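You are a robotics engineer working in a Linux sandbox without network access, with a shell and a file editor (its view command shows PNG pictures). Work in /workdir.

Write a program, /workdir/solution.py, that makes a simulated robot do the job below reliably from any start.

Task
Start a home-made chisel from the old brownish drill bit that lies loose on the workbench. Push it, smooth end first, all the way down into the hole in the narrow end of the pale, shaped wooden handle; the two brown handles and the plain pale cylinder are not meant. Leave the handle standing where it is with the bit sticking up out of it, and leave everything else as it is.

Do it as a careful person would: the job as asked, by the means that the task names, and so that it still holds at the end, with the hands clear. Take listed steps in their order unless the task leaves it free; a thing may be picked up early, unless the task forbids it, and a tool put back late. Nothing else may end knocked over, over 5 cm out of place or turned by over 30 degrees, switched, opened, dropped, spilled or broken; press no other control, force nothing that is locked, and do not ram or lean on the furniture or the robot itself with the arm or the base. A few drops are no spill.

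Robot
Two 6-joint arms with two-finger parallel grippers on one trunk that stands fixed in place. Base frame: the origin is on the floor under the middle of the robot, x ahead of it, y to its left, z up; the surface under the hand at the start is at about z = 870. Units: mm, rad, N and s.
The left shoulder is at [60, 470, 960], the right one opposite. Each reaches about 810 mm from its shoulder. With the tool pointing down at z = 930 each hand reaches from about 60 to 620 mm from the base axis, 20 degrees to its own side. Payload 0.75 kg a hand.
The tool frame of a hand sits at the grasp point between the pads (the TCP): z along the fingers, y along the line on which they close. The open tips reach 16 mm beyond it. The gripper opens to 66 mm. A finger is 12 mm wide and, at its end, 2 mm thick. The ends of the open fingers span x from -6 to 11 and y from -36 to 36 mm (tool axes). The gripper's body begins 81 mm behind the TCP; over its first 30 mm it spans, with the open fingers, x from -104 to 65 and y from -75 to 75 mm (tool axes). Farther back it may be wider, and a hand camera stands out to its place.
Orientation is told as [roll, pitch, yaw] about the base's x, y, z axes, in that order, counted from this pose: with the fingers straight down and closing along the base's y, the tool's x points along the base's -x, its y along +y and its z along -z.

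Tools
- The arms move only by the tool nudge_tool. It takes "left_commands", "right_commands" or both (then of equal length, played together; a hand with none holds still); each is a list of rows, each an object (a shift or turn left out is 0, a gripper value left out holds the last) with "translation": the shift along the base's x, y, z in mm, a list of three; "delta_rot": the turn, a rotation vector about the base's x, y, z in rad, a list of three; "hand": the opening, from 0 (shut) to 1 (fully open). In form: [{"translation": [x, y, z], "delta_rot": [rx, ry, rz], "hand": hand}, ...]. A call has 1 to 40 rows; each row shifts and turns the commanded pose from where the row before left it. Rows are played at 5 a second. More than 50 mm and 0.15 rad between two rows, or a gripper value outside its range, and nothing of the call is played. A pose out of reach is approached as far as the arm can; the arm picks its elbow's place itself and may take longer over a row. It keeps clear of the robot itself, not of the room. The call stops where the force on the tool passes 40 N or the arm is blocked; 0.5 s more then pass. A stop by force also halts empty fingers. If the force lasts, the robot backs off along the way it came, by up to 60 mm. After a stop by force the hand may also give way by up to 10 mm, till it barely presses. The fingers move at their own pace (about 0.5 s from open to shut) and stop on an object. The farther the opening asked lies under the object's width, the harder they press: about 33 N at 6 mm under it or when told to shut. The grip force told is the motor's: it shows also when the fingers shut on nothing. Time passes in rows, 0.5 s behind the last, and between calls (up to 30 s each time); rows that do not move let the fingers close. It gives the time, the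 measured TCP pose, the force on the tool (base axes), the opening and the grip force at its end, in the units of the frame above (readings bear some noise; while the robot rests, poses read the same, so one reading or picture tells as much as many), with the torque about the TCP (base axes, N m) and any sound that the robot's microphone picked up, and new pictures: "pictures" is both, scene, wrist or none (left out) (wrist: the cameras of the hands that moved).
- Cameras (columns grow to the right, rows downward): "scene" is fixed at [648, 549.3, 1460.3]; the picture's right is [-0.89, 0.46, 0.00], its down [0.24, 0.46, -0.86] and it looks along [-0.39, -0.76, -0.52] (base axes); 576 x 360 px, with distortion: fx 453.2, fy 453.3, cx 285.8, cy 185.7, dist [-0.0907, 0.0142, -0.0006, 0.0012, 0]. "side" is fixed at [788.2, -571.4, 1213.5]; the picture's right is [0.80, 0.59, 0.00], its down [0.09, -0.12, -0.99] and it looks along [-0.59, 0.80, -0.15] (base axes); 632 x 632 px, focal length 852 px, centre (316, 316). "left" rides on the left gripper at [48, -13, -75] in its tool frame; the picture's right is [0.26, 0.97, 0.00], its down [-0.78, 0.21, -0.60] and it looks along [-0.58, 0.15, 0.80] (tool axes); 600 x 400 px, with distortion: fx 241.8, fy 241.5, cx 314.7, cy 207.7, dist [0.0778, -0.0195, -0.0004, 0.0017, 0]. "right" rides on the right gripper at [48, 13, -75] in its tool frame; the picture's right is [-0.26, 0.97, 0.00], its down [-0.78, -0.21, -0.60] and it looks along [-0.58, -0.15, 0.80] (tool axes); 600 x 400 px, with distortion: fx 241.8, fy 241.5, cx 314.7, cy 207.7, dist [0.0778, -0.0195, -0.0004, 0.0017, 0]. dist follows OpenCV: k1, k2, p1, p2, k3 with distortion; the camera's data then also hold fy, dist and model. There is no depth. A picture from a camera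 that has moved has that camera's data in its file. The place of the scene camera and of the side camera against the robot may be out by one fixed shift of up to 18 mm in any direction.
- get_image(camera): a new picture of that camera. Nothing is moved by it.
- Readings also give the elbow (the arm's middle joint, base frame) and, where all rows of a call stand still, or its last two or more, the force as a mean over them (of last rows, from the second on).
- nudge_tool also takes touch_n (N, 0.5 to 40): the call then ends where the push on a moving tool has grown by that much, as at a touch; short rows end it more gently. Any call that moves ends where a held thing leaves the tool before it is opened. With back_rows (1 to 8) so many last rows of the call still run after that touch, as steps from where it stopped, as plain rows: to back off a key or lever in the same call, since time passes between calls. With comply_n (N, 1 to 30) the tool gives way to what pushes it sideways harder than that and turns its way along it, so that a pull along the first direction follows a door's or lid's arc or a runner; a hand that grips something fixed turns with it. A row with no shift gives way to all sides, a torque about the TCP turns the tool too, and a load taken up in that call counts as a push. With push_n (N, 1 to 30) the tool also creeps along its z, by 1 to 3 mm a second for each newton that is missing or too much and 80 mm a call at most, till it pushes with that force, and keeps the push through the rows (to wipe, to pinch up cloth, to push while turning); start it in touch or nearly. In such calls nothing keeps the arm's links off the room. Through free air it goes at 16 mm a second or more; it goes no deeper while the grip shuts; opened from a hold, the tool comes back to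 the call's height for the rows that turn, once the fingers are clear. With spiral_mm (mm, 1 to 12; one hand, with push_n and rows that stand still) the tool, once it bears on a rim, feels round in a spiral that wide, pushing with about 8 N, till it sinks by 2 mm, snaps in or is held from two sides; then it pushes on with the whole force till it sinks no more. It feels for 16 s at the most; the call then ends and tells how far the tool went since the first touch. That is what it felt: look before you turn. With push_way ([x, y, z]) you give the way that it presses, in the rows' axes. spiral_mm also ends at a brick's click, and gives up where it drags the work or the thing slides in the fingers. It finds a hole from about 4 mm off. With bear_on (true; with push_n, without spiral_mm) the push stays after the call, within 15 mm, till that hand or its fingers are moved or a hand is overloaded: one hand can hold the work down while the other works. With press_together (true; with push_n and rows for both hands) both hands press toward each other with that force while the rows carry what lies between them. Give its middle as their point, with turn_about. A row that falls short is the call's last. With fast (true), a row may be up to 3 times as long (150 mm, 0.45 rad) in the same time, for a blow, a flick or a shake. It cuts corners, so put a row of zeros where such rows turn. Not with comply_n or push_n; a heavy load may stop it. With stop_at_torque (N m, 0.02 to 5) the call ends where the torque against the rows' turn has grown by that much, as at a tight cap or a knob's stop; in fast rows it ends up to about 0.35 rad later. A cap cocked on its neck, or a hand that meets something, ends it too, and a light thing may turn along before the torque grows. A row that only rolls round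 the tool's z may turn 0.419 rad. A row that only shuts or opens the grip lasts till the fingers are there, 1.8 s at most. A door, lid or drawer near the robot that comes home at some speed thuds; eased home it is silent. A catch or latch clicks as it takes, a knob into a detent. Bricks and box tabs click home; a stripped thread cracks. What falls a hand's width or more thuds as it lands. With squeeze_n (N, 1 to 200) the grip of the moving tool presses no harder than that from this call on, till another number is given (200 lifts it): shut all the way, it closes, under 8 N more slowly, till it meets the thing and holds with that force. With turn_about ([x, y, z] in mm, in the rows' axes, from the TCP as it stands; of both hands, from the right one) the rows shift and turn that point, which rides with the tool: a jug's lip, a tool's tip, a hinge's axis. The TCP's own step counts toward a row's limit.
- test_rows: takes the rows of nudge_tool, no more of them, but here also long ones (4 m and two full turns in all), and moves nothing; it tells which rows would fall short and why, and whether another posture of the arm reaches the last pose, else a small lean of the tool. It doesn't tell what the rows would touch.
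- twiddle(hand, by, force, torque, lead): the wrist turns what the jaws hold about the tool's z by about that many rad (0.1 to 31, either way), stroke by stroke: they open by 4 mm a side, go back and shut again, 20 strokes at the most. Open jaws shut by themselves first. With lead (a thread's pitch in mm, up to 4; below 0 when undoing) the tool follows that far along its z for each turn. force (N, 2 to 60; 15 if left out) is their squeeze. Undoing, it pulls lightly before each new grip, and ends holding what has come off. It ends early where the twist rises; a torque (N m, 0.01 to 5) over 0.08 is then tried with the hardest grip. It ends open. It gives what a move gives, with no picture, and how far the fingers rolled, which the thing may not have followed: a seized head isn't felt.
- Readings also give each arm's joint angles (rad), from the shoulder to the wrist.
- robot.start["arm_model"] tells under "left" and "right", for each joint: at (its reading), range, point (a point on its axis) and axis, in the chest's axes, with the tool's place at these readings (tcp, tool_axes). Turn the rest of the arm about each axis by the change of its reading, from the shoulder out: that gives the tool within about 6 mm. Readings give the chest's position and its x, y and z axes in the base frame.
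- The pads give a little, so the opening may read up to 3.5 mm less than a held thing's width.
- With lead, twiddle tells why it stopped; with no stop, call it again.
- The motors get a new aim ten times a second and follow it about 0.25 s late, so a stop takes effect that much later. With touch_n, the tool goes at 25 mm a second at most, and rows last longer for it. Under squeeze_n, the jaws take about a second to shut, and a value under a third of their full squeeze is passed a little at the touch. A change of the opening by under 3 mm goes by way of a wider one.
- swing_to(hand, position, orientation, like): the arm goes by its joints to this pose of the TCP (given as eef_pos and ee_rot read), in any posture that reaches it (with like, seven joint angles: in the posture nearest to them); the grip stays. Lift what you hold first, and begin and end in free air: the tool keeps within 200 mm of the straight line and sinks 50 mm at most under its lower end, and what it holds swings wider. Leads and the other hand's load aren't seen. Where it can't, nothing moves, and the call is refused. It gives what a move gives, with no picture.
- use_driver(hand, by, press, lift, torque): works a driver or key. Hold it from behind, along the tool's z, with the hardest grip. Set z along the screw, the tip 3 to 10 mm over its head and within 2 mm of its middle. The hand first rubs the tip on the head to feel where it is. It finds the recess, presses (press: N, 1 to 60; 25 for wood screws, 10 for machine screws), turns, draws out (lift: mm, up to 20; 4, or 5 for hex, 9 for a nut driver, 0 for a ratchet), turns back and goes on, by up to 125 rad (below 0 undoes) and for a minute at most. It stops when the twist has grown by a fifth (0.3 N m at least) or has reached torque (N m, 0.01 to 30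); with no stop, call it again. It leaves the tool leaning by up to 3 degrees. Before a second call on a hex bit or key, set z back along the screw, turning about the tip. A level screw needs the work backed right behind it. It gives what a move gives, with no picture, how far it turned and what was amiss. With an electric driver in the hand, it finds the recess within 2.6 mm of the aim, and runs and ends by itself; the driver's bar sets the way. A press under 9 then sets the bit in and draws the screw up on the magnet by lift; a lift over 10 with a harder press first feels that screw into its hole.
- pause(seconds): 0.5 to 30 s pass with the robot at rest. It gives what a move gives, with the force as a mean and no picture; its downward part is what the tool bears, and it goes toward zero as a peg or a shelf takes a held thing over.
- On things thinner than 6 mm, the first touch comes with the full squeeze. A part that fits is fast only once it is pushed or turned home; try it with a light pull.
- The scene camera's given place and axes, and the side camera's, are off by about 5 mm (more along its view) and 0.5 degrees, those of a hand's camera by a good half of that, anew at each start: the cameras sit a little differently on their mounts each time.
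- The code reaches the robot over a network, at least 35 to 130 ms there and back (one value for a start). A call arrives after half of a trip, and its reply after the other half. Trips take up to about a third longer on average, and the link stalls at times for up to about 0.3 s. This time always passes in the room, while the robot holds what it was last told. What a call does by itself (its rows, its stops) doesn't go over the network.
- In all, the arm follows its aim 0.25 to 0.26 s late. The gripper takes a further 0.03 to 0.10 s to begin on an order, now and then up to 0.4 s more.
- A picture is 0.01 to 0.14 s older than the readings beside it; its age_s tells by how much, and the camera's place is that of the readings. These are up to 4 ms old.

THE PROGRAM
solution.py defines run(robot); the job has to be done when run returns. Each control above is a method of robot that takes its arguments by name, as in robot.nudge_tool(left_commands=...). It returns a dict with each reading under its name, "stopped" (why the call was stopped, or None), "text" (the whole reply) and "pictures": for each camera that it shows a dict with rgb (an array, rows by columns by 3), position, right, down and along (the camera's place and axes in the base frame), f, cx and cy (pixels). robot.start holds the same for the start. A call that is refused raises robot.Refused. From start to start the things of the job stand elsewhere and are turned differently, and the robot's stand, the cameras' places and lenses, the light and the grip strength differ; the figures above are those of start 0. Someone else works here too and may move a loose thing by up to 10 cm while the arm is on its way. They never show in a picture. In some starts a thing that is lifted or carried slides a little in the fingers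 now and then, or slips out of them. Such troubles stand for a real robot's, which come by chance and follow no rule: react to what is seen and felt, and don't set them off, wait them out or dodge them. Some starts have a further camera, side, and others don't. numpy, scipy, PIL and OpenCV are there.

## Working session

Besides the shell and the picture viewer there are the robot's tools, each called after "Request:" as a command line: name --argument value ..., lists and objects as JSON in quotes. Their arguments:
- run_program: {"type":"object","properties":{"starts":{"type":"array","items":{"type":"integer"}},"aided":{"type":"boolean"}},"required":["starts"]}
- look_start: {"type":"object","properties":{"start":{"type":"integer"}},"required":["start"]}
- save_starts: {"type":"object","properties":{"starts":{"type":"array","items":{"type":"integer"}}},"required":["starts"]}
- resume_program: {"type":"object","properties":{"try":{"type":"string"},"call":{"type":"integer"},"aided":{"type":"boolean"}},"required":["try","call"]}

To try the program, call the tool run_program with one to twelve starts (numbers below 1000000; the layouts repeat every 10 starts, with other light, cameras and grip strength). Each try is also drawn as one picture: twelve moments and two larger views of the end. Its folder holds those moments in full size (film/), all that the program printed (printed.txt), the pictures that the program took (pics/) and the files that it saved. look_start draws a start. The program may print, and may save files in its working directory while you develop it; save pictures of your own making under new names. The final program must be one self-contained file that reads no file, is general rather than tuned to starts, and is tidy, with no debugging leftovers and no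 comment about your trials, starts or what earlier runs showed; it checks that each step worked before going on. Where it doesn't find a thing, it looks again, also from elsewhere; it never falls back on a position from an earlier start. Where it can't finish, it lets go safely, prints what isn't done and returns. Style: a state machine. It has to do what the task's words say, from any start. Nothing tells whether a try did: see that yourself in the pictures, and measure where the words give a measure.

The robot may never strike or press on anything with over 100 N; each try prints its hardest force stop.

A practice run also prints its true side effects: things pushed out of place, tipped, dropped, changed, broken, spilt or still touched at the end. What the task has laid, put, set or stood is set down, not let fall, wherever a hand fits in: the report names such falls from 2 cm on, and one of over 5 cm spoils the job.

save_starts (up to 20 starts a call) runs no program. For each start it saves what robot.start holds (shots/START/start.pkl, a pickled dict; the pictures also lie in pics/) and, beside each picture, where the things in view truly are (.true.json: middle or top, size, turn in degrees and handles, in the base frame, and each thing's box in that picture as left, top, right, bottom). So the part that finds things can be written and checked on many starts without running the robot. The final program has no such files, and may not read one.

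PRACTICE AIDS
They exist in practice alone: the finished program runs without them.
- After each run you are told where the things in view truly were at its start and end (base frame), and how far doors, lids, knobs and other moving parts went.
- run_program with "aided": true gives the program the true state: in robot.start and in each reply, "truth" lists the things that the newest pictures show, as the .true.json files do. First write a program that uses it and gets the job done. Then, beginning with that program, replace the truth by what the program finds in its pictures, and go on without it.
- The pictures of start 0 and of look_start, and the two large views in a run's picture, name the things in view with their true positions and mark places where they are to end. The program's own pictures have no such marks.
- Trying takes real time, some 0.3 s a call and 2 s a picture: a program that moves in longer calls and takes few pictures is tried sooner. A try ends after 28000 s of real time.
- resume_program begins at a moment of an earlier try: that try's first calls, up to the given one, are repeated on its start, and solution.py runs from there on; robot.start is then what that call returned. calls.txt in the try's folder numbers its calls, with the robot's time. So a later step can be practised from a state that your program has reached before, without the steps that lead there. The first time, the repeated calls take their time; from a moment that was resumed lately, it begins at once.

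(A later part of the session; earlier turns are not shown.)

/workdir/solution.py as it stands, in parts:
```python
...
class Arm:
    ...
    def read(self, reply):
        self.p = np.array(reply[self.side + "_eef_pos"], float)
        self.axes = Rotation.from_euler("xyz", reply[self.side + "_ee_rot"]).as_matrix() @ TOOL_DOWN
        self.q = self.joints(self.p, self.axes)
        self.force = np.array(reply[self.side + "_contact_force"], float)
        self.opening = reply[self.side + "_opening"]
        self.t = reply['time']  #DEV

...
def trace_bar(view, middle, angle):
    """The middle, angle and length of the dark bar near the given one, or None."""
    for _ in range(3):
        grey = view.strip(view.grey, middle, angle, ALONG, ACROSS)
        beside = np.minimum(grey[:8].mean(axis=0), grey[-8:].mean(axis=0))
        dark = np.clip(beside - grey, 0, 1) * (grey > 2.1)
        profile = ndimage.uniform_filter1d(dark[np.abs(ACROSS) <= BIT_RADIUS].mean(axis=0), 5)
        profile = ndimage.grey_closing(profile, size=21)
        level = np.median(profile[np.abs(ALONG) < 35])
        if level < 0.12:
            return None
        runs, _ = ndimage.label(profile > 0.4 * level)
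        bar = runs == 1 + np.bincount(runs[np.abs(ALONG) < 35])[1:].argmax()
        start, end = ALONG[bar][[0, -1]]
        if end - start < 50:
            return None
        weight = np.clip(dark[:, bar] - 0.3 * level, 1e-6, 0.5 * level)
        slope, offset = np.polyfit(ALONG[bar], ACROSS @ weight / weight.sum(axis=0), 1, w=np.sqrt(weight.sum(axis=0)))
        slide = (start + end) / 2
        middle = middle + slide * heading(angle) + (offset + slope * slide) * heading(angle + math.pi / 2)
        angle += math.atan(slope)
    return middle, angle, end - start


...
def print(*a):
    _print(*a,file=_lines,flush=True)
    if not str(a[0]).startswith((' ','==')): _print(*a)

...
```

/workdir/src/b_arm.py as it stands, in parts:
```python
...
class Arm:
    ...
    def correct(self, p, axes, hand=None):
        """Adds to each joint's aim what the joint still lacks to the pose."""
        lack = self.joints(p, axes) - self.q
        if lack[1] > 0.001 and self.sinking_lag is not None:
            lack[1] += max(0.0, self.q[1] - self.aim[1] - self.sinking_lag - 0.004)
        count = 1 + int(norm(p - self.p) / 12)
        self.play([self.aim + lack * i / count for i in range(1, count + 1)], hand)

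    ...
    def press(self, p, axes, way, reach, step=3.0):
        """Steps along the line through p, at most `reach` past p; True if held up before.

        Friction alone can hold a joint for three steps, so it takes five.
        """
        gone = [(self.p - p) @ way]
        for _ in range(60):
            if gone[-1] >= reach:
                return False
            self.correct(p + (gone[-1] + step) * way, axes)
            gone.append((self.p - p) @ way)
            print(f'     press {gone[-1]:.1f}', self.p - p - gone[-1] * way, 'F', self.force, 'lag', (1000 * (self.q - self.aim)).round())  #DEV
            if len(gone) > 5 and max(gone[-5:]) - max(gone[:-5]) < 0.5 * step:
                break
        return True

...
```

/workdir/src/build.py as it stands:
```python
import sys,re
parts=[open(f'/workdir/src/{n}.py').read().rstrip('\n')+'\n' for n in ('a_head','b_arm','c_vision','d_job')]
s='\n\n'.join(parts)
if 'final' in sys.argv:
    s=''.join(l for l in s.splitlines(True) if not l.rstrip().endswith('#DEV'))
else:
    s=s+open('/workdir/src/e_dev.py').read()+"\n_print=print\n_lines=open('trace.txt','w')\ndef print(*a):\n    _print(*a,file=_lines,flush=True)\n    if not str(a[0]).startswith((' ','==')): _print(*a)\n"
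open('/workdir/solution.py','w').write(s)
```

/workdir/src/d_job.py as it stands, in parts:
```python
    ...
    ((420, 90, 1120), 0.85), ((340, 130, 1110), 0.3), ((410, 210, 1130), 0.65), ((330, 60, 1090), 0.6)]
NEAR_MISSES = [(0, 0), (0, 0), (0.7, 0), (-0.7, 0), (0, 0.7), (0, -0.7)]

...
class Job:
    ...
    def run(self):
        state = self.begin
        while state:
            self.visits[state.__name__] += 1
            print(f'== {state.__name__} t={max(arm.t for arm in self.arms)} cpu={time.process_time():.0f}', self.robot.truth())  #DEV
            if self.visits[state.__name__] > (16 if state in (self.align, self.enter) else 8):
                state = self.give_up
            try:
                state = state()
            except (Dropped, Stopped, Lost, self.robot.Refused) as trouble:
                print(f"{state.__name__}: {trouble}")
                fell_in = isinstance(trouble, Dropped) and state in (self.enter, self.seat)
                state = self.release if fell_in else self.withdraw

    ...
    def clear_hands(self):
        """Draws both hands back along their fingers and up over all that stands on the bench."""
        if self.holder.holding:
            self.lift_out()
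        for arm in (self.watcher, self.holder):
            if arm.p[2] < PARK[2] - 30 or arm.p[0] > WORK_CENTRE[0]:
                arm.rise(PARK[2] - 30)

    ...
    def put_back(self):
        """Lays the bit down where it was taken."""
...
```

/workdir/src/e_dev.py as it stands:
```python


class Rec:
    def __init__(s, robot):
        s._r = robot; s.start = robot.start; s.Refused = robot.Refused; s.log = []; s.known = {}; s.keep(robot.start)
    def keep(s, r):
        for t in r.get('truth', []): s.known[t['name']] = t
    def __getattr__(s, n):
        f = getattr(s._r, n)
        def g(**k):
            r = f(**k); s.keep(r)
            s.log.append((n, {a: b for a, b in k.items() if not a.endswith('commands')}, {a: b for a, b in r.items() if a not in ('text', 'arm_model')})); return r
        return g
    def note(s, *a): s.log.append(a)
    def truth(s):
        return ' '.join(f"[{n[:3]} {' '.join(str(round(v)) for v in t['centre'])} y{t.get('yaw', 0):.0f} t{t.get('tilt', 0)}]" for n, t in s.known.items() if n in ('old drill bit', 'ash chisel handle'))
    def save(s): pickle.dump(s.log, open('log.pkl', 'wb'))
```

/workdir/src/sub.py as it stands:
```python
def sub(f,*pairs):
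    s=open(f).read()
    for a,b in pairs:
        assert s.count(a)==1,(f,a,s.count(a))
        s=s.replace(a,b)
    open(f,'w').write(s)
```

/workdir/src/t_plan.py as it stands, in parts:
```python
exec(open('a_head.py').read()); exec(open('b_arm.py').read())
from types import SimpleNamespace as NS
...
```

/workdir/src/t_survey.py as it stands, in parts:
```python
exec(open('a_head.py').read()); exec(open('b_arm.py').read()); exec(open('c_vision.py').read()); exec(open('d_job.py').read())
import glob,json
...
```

```bash
cd /workdir/src; cat > /tmp/e6.py <<'EOF'
from sub import sub
sub('b_arm.py',
('''        Friction alone can hold a joint for three steps, so it takes five.
''','''        Friction alone can hold a joint for three steps, so it takes five unless the push is plain.
'''),
('''            self.correct(p + (gone[-1] + step) * way, axes)
''','''            try:
                self.correct(p + (gone[-1] + step) * way, axes)
            except Stopped:
                break
'''),
('''            if len(gone) > 5 and max(gone[-5:]) - max(gone[:-5]) < 0.5 * step:
''','''            steps = 2 if self.force @ way < -15 else 5
            if len(gone) > steps and max(gone[-steps:]) - max(gone[:-steps]) < 0.5 * step:
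'''))
sub('d_job.py',
('''> (16 if state in (self.align, self.enter) else 8):''','''> MOST_VISITS:'''),
('''NEAR_MISSES =''','''MOST_VISITS = 20                             # to any one state
NEAR_MISSES ='''))
EOF
PYTHONPATH=. python3 /tmp/e6.py; sed -n '/INJECT/,$p' ../runs/023_start32/trace.txt | grep -v "bar \|handle \[" | head -5 | cut -c1-200; grep -A8 "== descend" ../runs/023_start32/trace.txt | head -12 | cut -c1-220; grep -A12 "INJECT approach" ../runs/023_start40/trace.txt | cut -c1-200
```

```text
INJECT pick
     press -5.0 [ 1.3 -1.1  0.2] F [-11.8 -25.3  -2.5] lag [-3.  3. 21. -4.  0.  2.]
     press -4.8 [1.3 2.2 0.1] F [-0.2 -1.6  3.8] lag [-4.  6.  6. -1.  4.  1.]
     press -1.1 [ 0.2  1.6 -0. ] F [ 9.  21.6 11.5] lag [-4. 10.  2.  1. -1. -0.]
     press -1.1 [ 0.2  1.6 -0. ] F [ 7.3 17.  12. ] lag [-2. 10. -8.  0.  5. -0.]
== descend t=20.3 cpu=21 [old 312 -44 874 y-21 t0] [ash 505 -50 940 y-90 t0]
   right t=30.1 travel [288.2 -34.  962. ] err [-1.5  0.1  1. ] q [62. 39. 58.  0. 83. 79.] lag [ 3.  4.  3. -1. -1.  4.] F [0.9 2.5 6.8]
    bar [317.7 -43.5 874. ] 163 len 116.0 w 8.5 own -0.73 0.25 rough 0.019 0.208 ground 0.09 around 0.10 [0, 0]
    bar [317.8 -43.5 874. ] 163 len 116.5 w 8.5 own -0.74 0.25 rough 0.019 0.208 ground 0.09 around 0.10 [0, 0]
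    bar [317.6 -43.5 874. ] 163 len 116.5 w 8.5 own -0.74 0.25 rough 0.019 0.208 ground 0.09 around 0.10 [0, 0]
   seen (array([317.8, -43.5, 874. ]), 343, np.float32(11.0))
   right t=32.0 travel [292.8 -36.1 917. ] err [ 0.3 -0.3  1.5] q [62. 41. 63.  0. 76. 78.] lag [ 1.  7. -3.  3.  5.  3.] F [1.3 5.2 6.5]
    bar [316.1 -42.9 874. ] 163 len 116.5 w 8.0 own -0.83 0.27 rough 0.018 0.208 ground 0.05 around 0.25 [0, 0]
    bar [316.4 -43.  874. ] 163 len 116.5 w 8.0 own -0.83 0.27 rough 0.017 0.207 ground 0.05 around 0.25 [0, 0]
--
== descend t=44.4 cpu=36 [old 312 -44 874 y-21 t0] [ash 505 -50 940 y-90 t0]
   right t=53.8 travel [277.3 -30.3 959.1] err [-1.1 -0.6  1.6] q [67. 38. 60. -8. 81. 85.] lag [ 3.  1.  4. -3. -1.  2.] F [-0.7 -1.   2.4]
INJECT approach
   right t=16.7 travel [ 300. -400. 1150.] err [-4.4 -0.5  5.3] q [ 16.  -8.  80.   0. 107.  16.] lag [ 2. 24. -4.  1.  5.  5.] F [11.4  4.5 12.4]
   left t=19.7 travel [ 278.5   -3.5 1055.3] err [-0.8 -0.9  3.6] q [-63.  40.  38.  -6.  93. -67.] lag [ 0. 12. -2.  6. 14. -0.] F [-9.6 21.7 -9. ]
    bar [193.  102.5 874. ] 91 len 108.0 w 8.5 own -0.75 0.29 rough 0.007 0.007 ground -0.67 around 0.07 [1, 1]
    bar [193.  102.7 874. ] 91 len 108.5 w 8.5 own -0.75 0.29 rough 0.007 0.007 ground -0.67 around 0.07 [1, 1]
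    bar [ 465.  -159.3  874. ] 145 len 119.5 w 21.0 own -0.56 -0.06 rough 0.011 0.024 ground -1.34 around 0.32 [1, 0]
    bar [193.  102.7 874. ] 91 len 108.5 w 8.5 own -0.75 0.29 rough 0.007 0.007 ground -0.67 around 0.07 [1, 1]
    handle [ 577.7 -132.2 1006.9] 0.73 outline 0.72 rim 0.12 hole 0.64 tint 0.03
    handle [ 571.   -48.9 1011.8] 0.69 outline 0.71 rim 1.00 hole 0.56 tint 0.14
    handle [713.1 -42.7 996.5] 0.63 outline 0.48 rim 0.00 hole 0.00 tint 0.15
    handle [ 589.1 -135.8 1007. ] 0.56 outline 0.62 rim 0.00 hole 0.61 tint 0.03
    handle [ 611.7  -59.2 1005.7] 0.55 outline 0.54 rim 0.54 hole 0.77 tint 0.14
    bar [377.2  68.2 874. ] 152 len 119.0 w 6.5 own -0.67 0.17 rough 0.023 0.182 ground -0.09 around 0.09 [0, 0]
```

View /workdir/runs/023_start35/film.png

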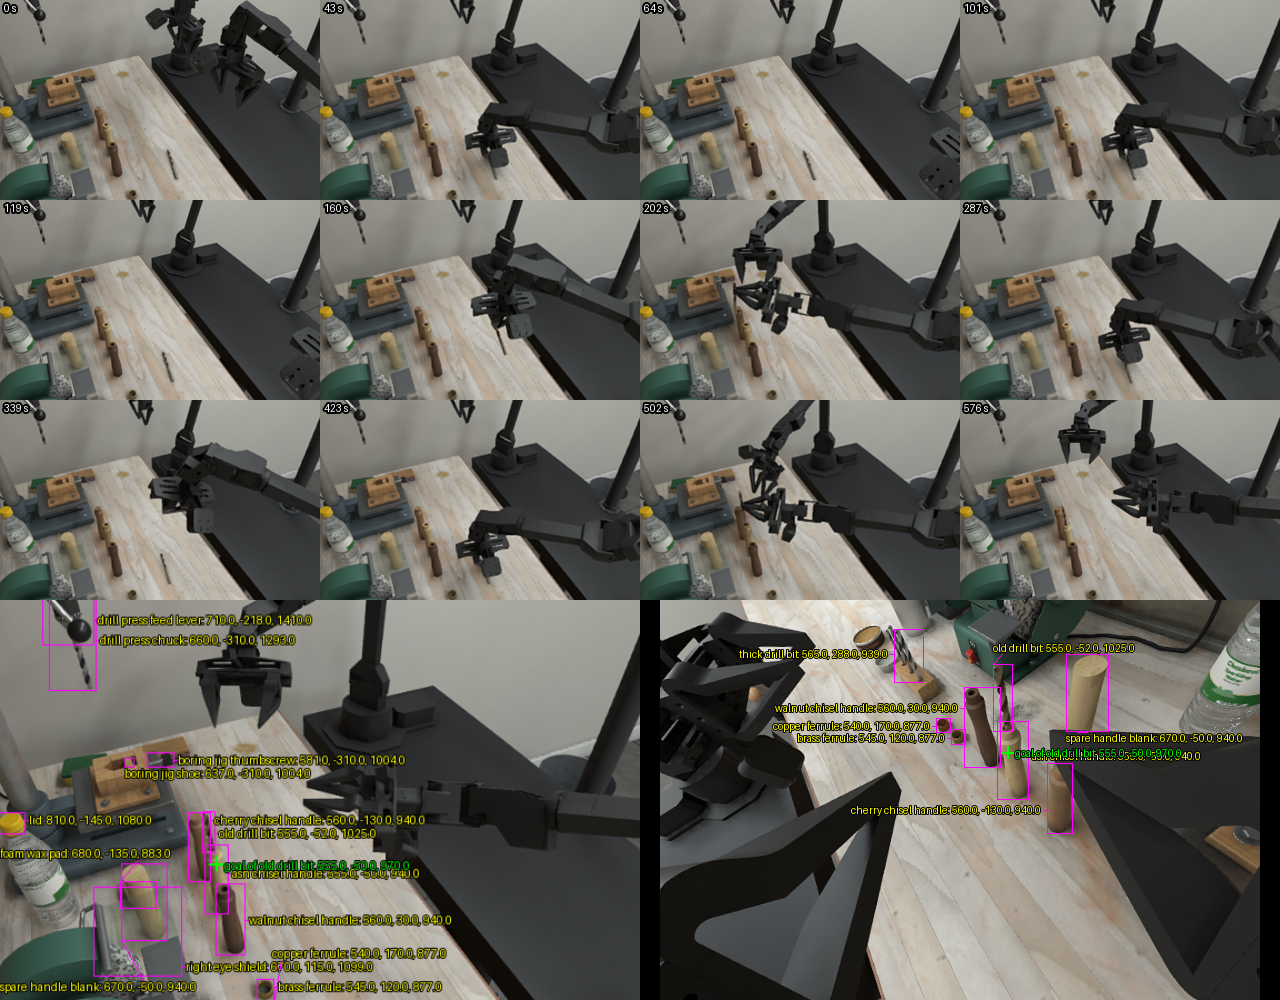

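```bash
cd /workdir/src; python3 build.py final; cd ..; python3 - <<'EOF'
import ast,collections,re
src=open('solution.py').read(); t=ast.parse(src)
names=collections.Counter(re.findall(r'[A-Za-z_]\w*',src))
print('once:',[n.name for n in ast.walk(t) if isinstance(n,(ast.FunctionDef,ast.ClassDef)) and names[n.name]<2])
print('vars once:',sorted({n.id for n in ast.walk(t) if isinstance(n,ast.Name) and isinstance(n.ctx,ast.Store) and names[n.id]<2}|{n.attr for n in ast.walk(t) if isinstance(n,ast.Attribute) and isinstance(n.ctx,ast.Store) and names[n.attr]<2}))
for f in ast.walk(t):
    if isinstance(f,ast.FunctionDef):
        st={n.id for n in ast.walk(f) if isinstance(n,ast.Name) and isinstance(n.ctx,ast.Store)}|{a.arg for a in f.args.args}
        ld={n.id for n in ast.walk(f) if isinstance(n,ast.Name) and isinstance(n.ctx,ast.Load)}
        if st-ld-{'_','self'}: print(f.name,st-ld-{'_'})
print([a.asname or a.name for n in t.body if isinstance(n,(ast.Import,ast.ImportFrom)) for a in n.names if names[a.asname or a.name]<2])
EOF
grep -n "DEV\|DEBUG\|truth\|note(\|pickle\|open(\|print(" solution.py; awk 'length>120' solution.py; tail -12 solution.py; sed -n 1,28p solution.py
```

```text
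once: ['__post_init__']
vars once: []
[]
984:                print(f"{state.__name__}: {trouble}")
1281:        print("Done: the bit is seated in the pale handle.")
1309:        print(f"Not done: {self.undone}.")
        for step in [self.put_back] * 2 * self.holder.holding + [self.clear_hands]:
            with contextlib.suppress(Dropped, Stopped, self.robot.Refused):
                if self.holder.holding or step == self.clear_hands:
                    step()


def same_place(bit, other, tolerance):
    return norm(bit.middle - other.middle) < tolerance and math.cos(bit.angle - other.angle) > 0.96


def run(robot):
    Job(robot).run()
"""Seat the loose drill bit, smooth end first, in the hole of the pale handle.

One hand picks the bit off the bench and holds it upright over the handle. The
other hand's camera looks at bit and handle from two sides, which tells how far
the bit is off the hole however wrong the arms' readings are. The handle stands
free and tips easily, so it is only ever pressed from above.

Units are mm, rad and N, in the base frame unless said otherwise.
"""
import contextlib
import copy
import itertools
import math
import warnings
from collections import Counter
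from dataclasses import dataclass

import cv2
import numpy as np
from scipy import ndimage
from scipy.interpolate import PchipInterpolator
from scipy.spatial.distance import cdist
from scipy.spatial.transform import Rotation

BENCH_Z = 870.0
WORK_CENTRE = np.array([450.0, 20.0])

BIT_LENGTH = 114.0
```

```bash
cd /workdir/src; cat > /tmp/e7.py <<'EOF'
from sub import sub
sub('d_job.py',
('''        for step in [self.put_back] * 2 * self.holder.holding + [self.clear_hands]:
            with contextlib.suppress(Dropped, Stopped, self.robot.Refused):
                if self.holder.holding or step == self.clear_hands:
                    step()
''','''        for _ in range(3):
            with contextlib.suppress(Dropped, Stopped, self.robot.Refused):
                if self.holder.holding:
                    self.put_back()
                self.clear_hands()
                break
'''))
EOF
PYTHONPATH=. python3 /tmp/e7.py; python3 build.py final; python3 -c "import ast;ast.parse(open('../solution.py').read())"; md5sum ../solution.py
```

```text
28044afb899aa2f6996058168f5fe585  ../solution.py
```

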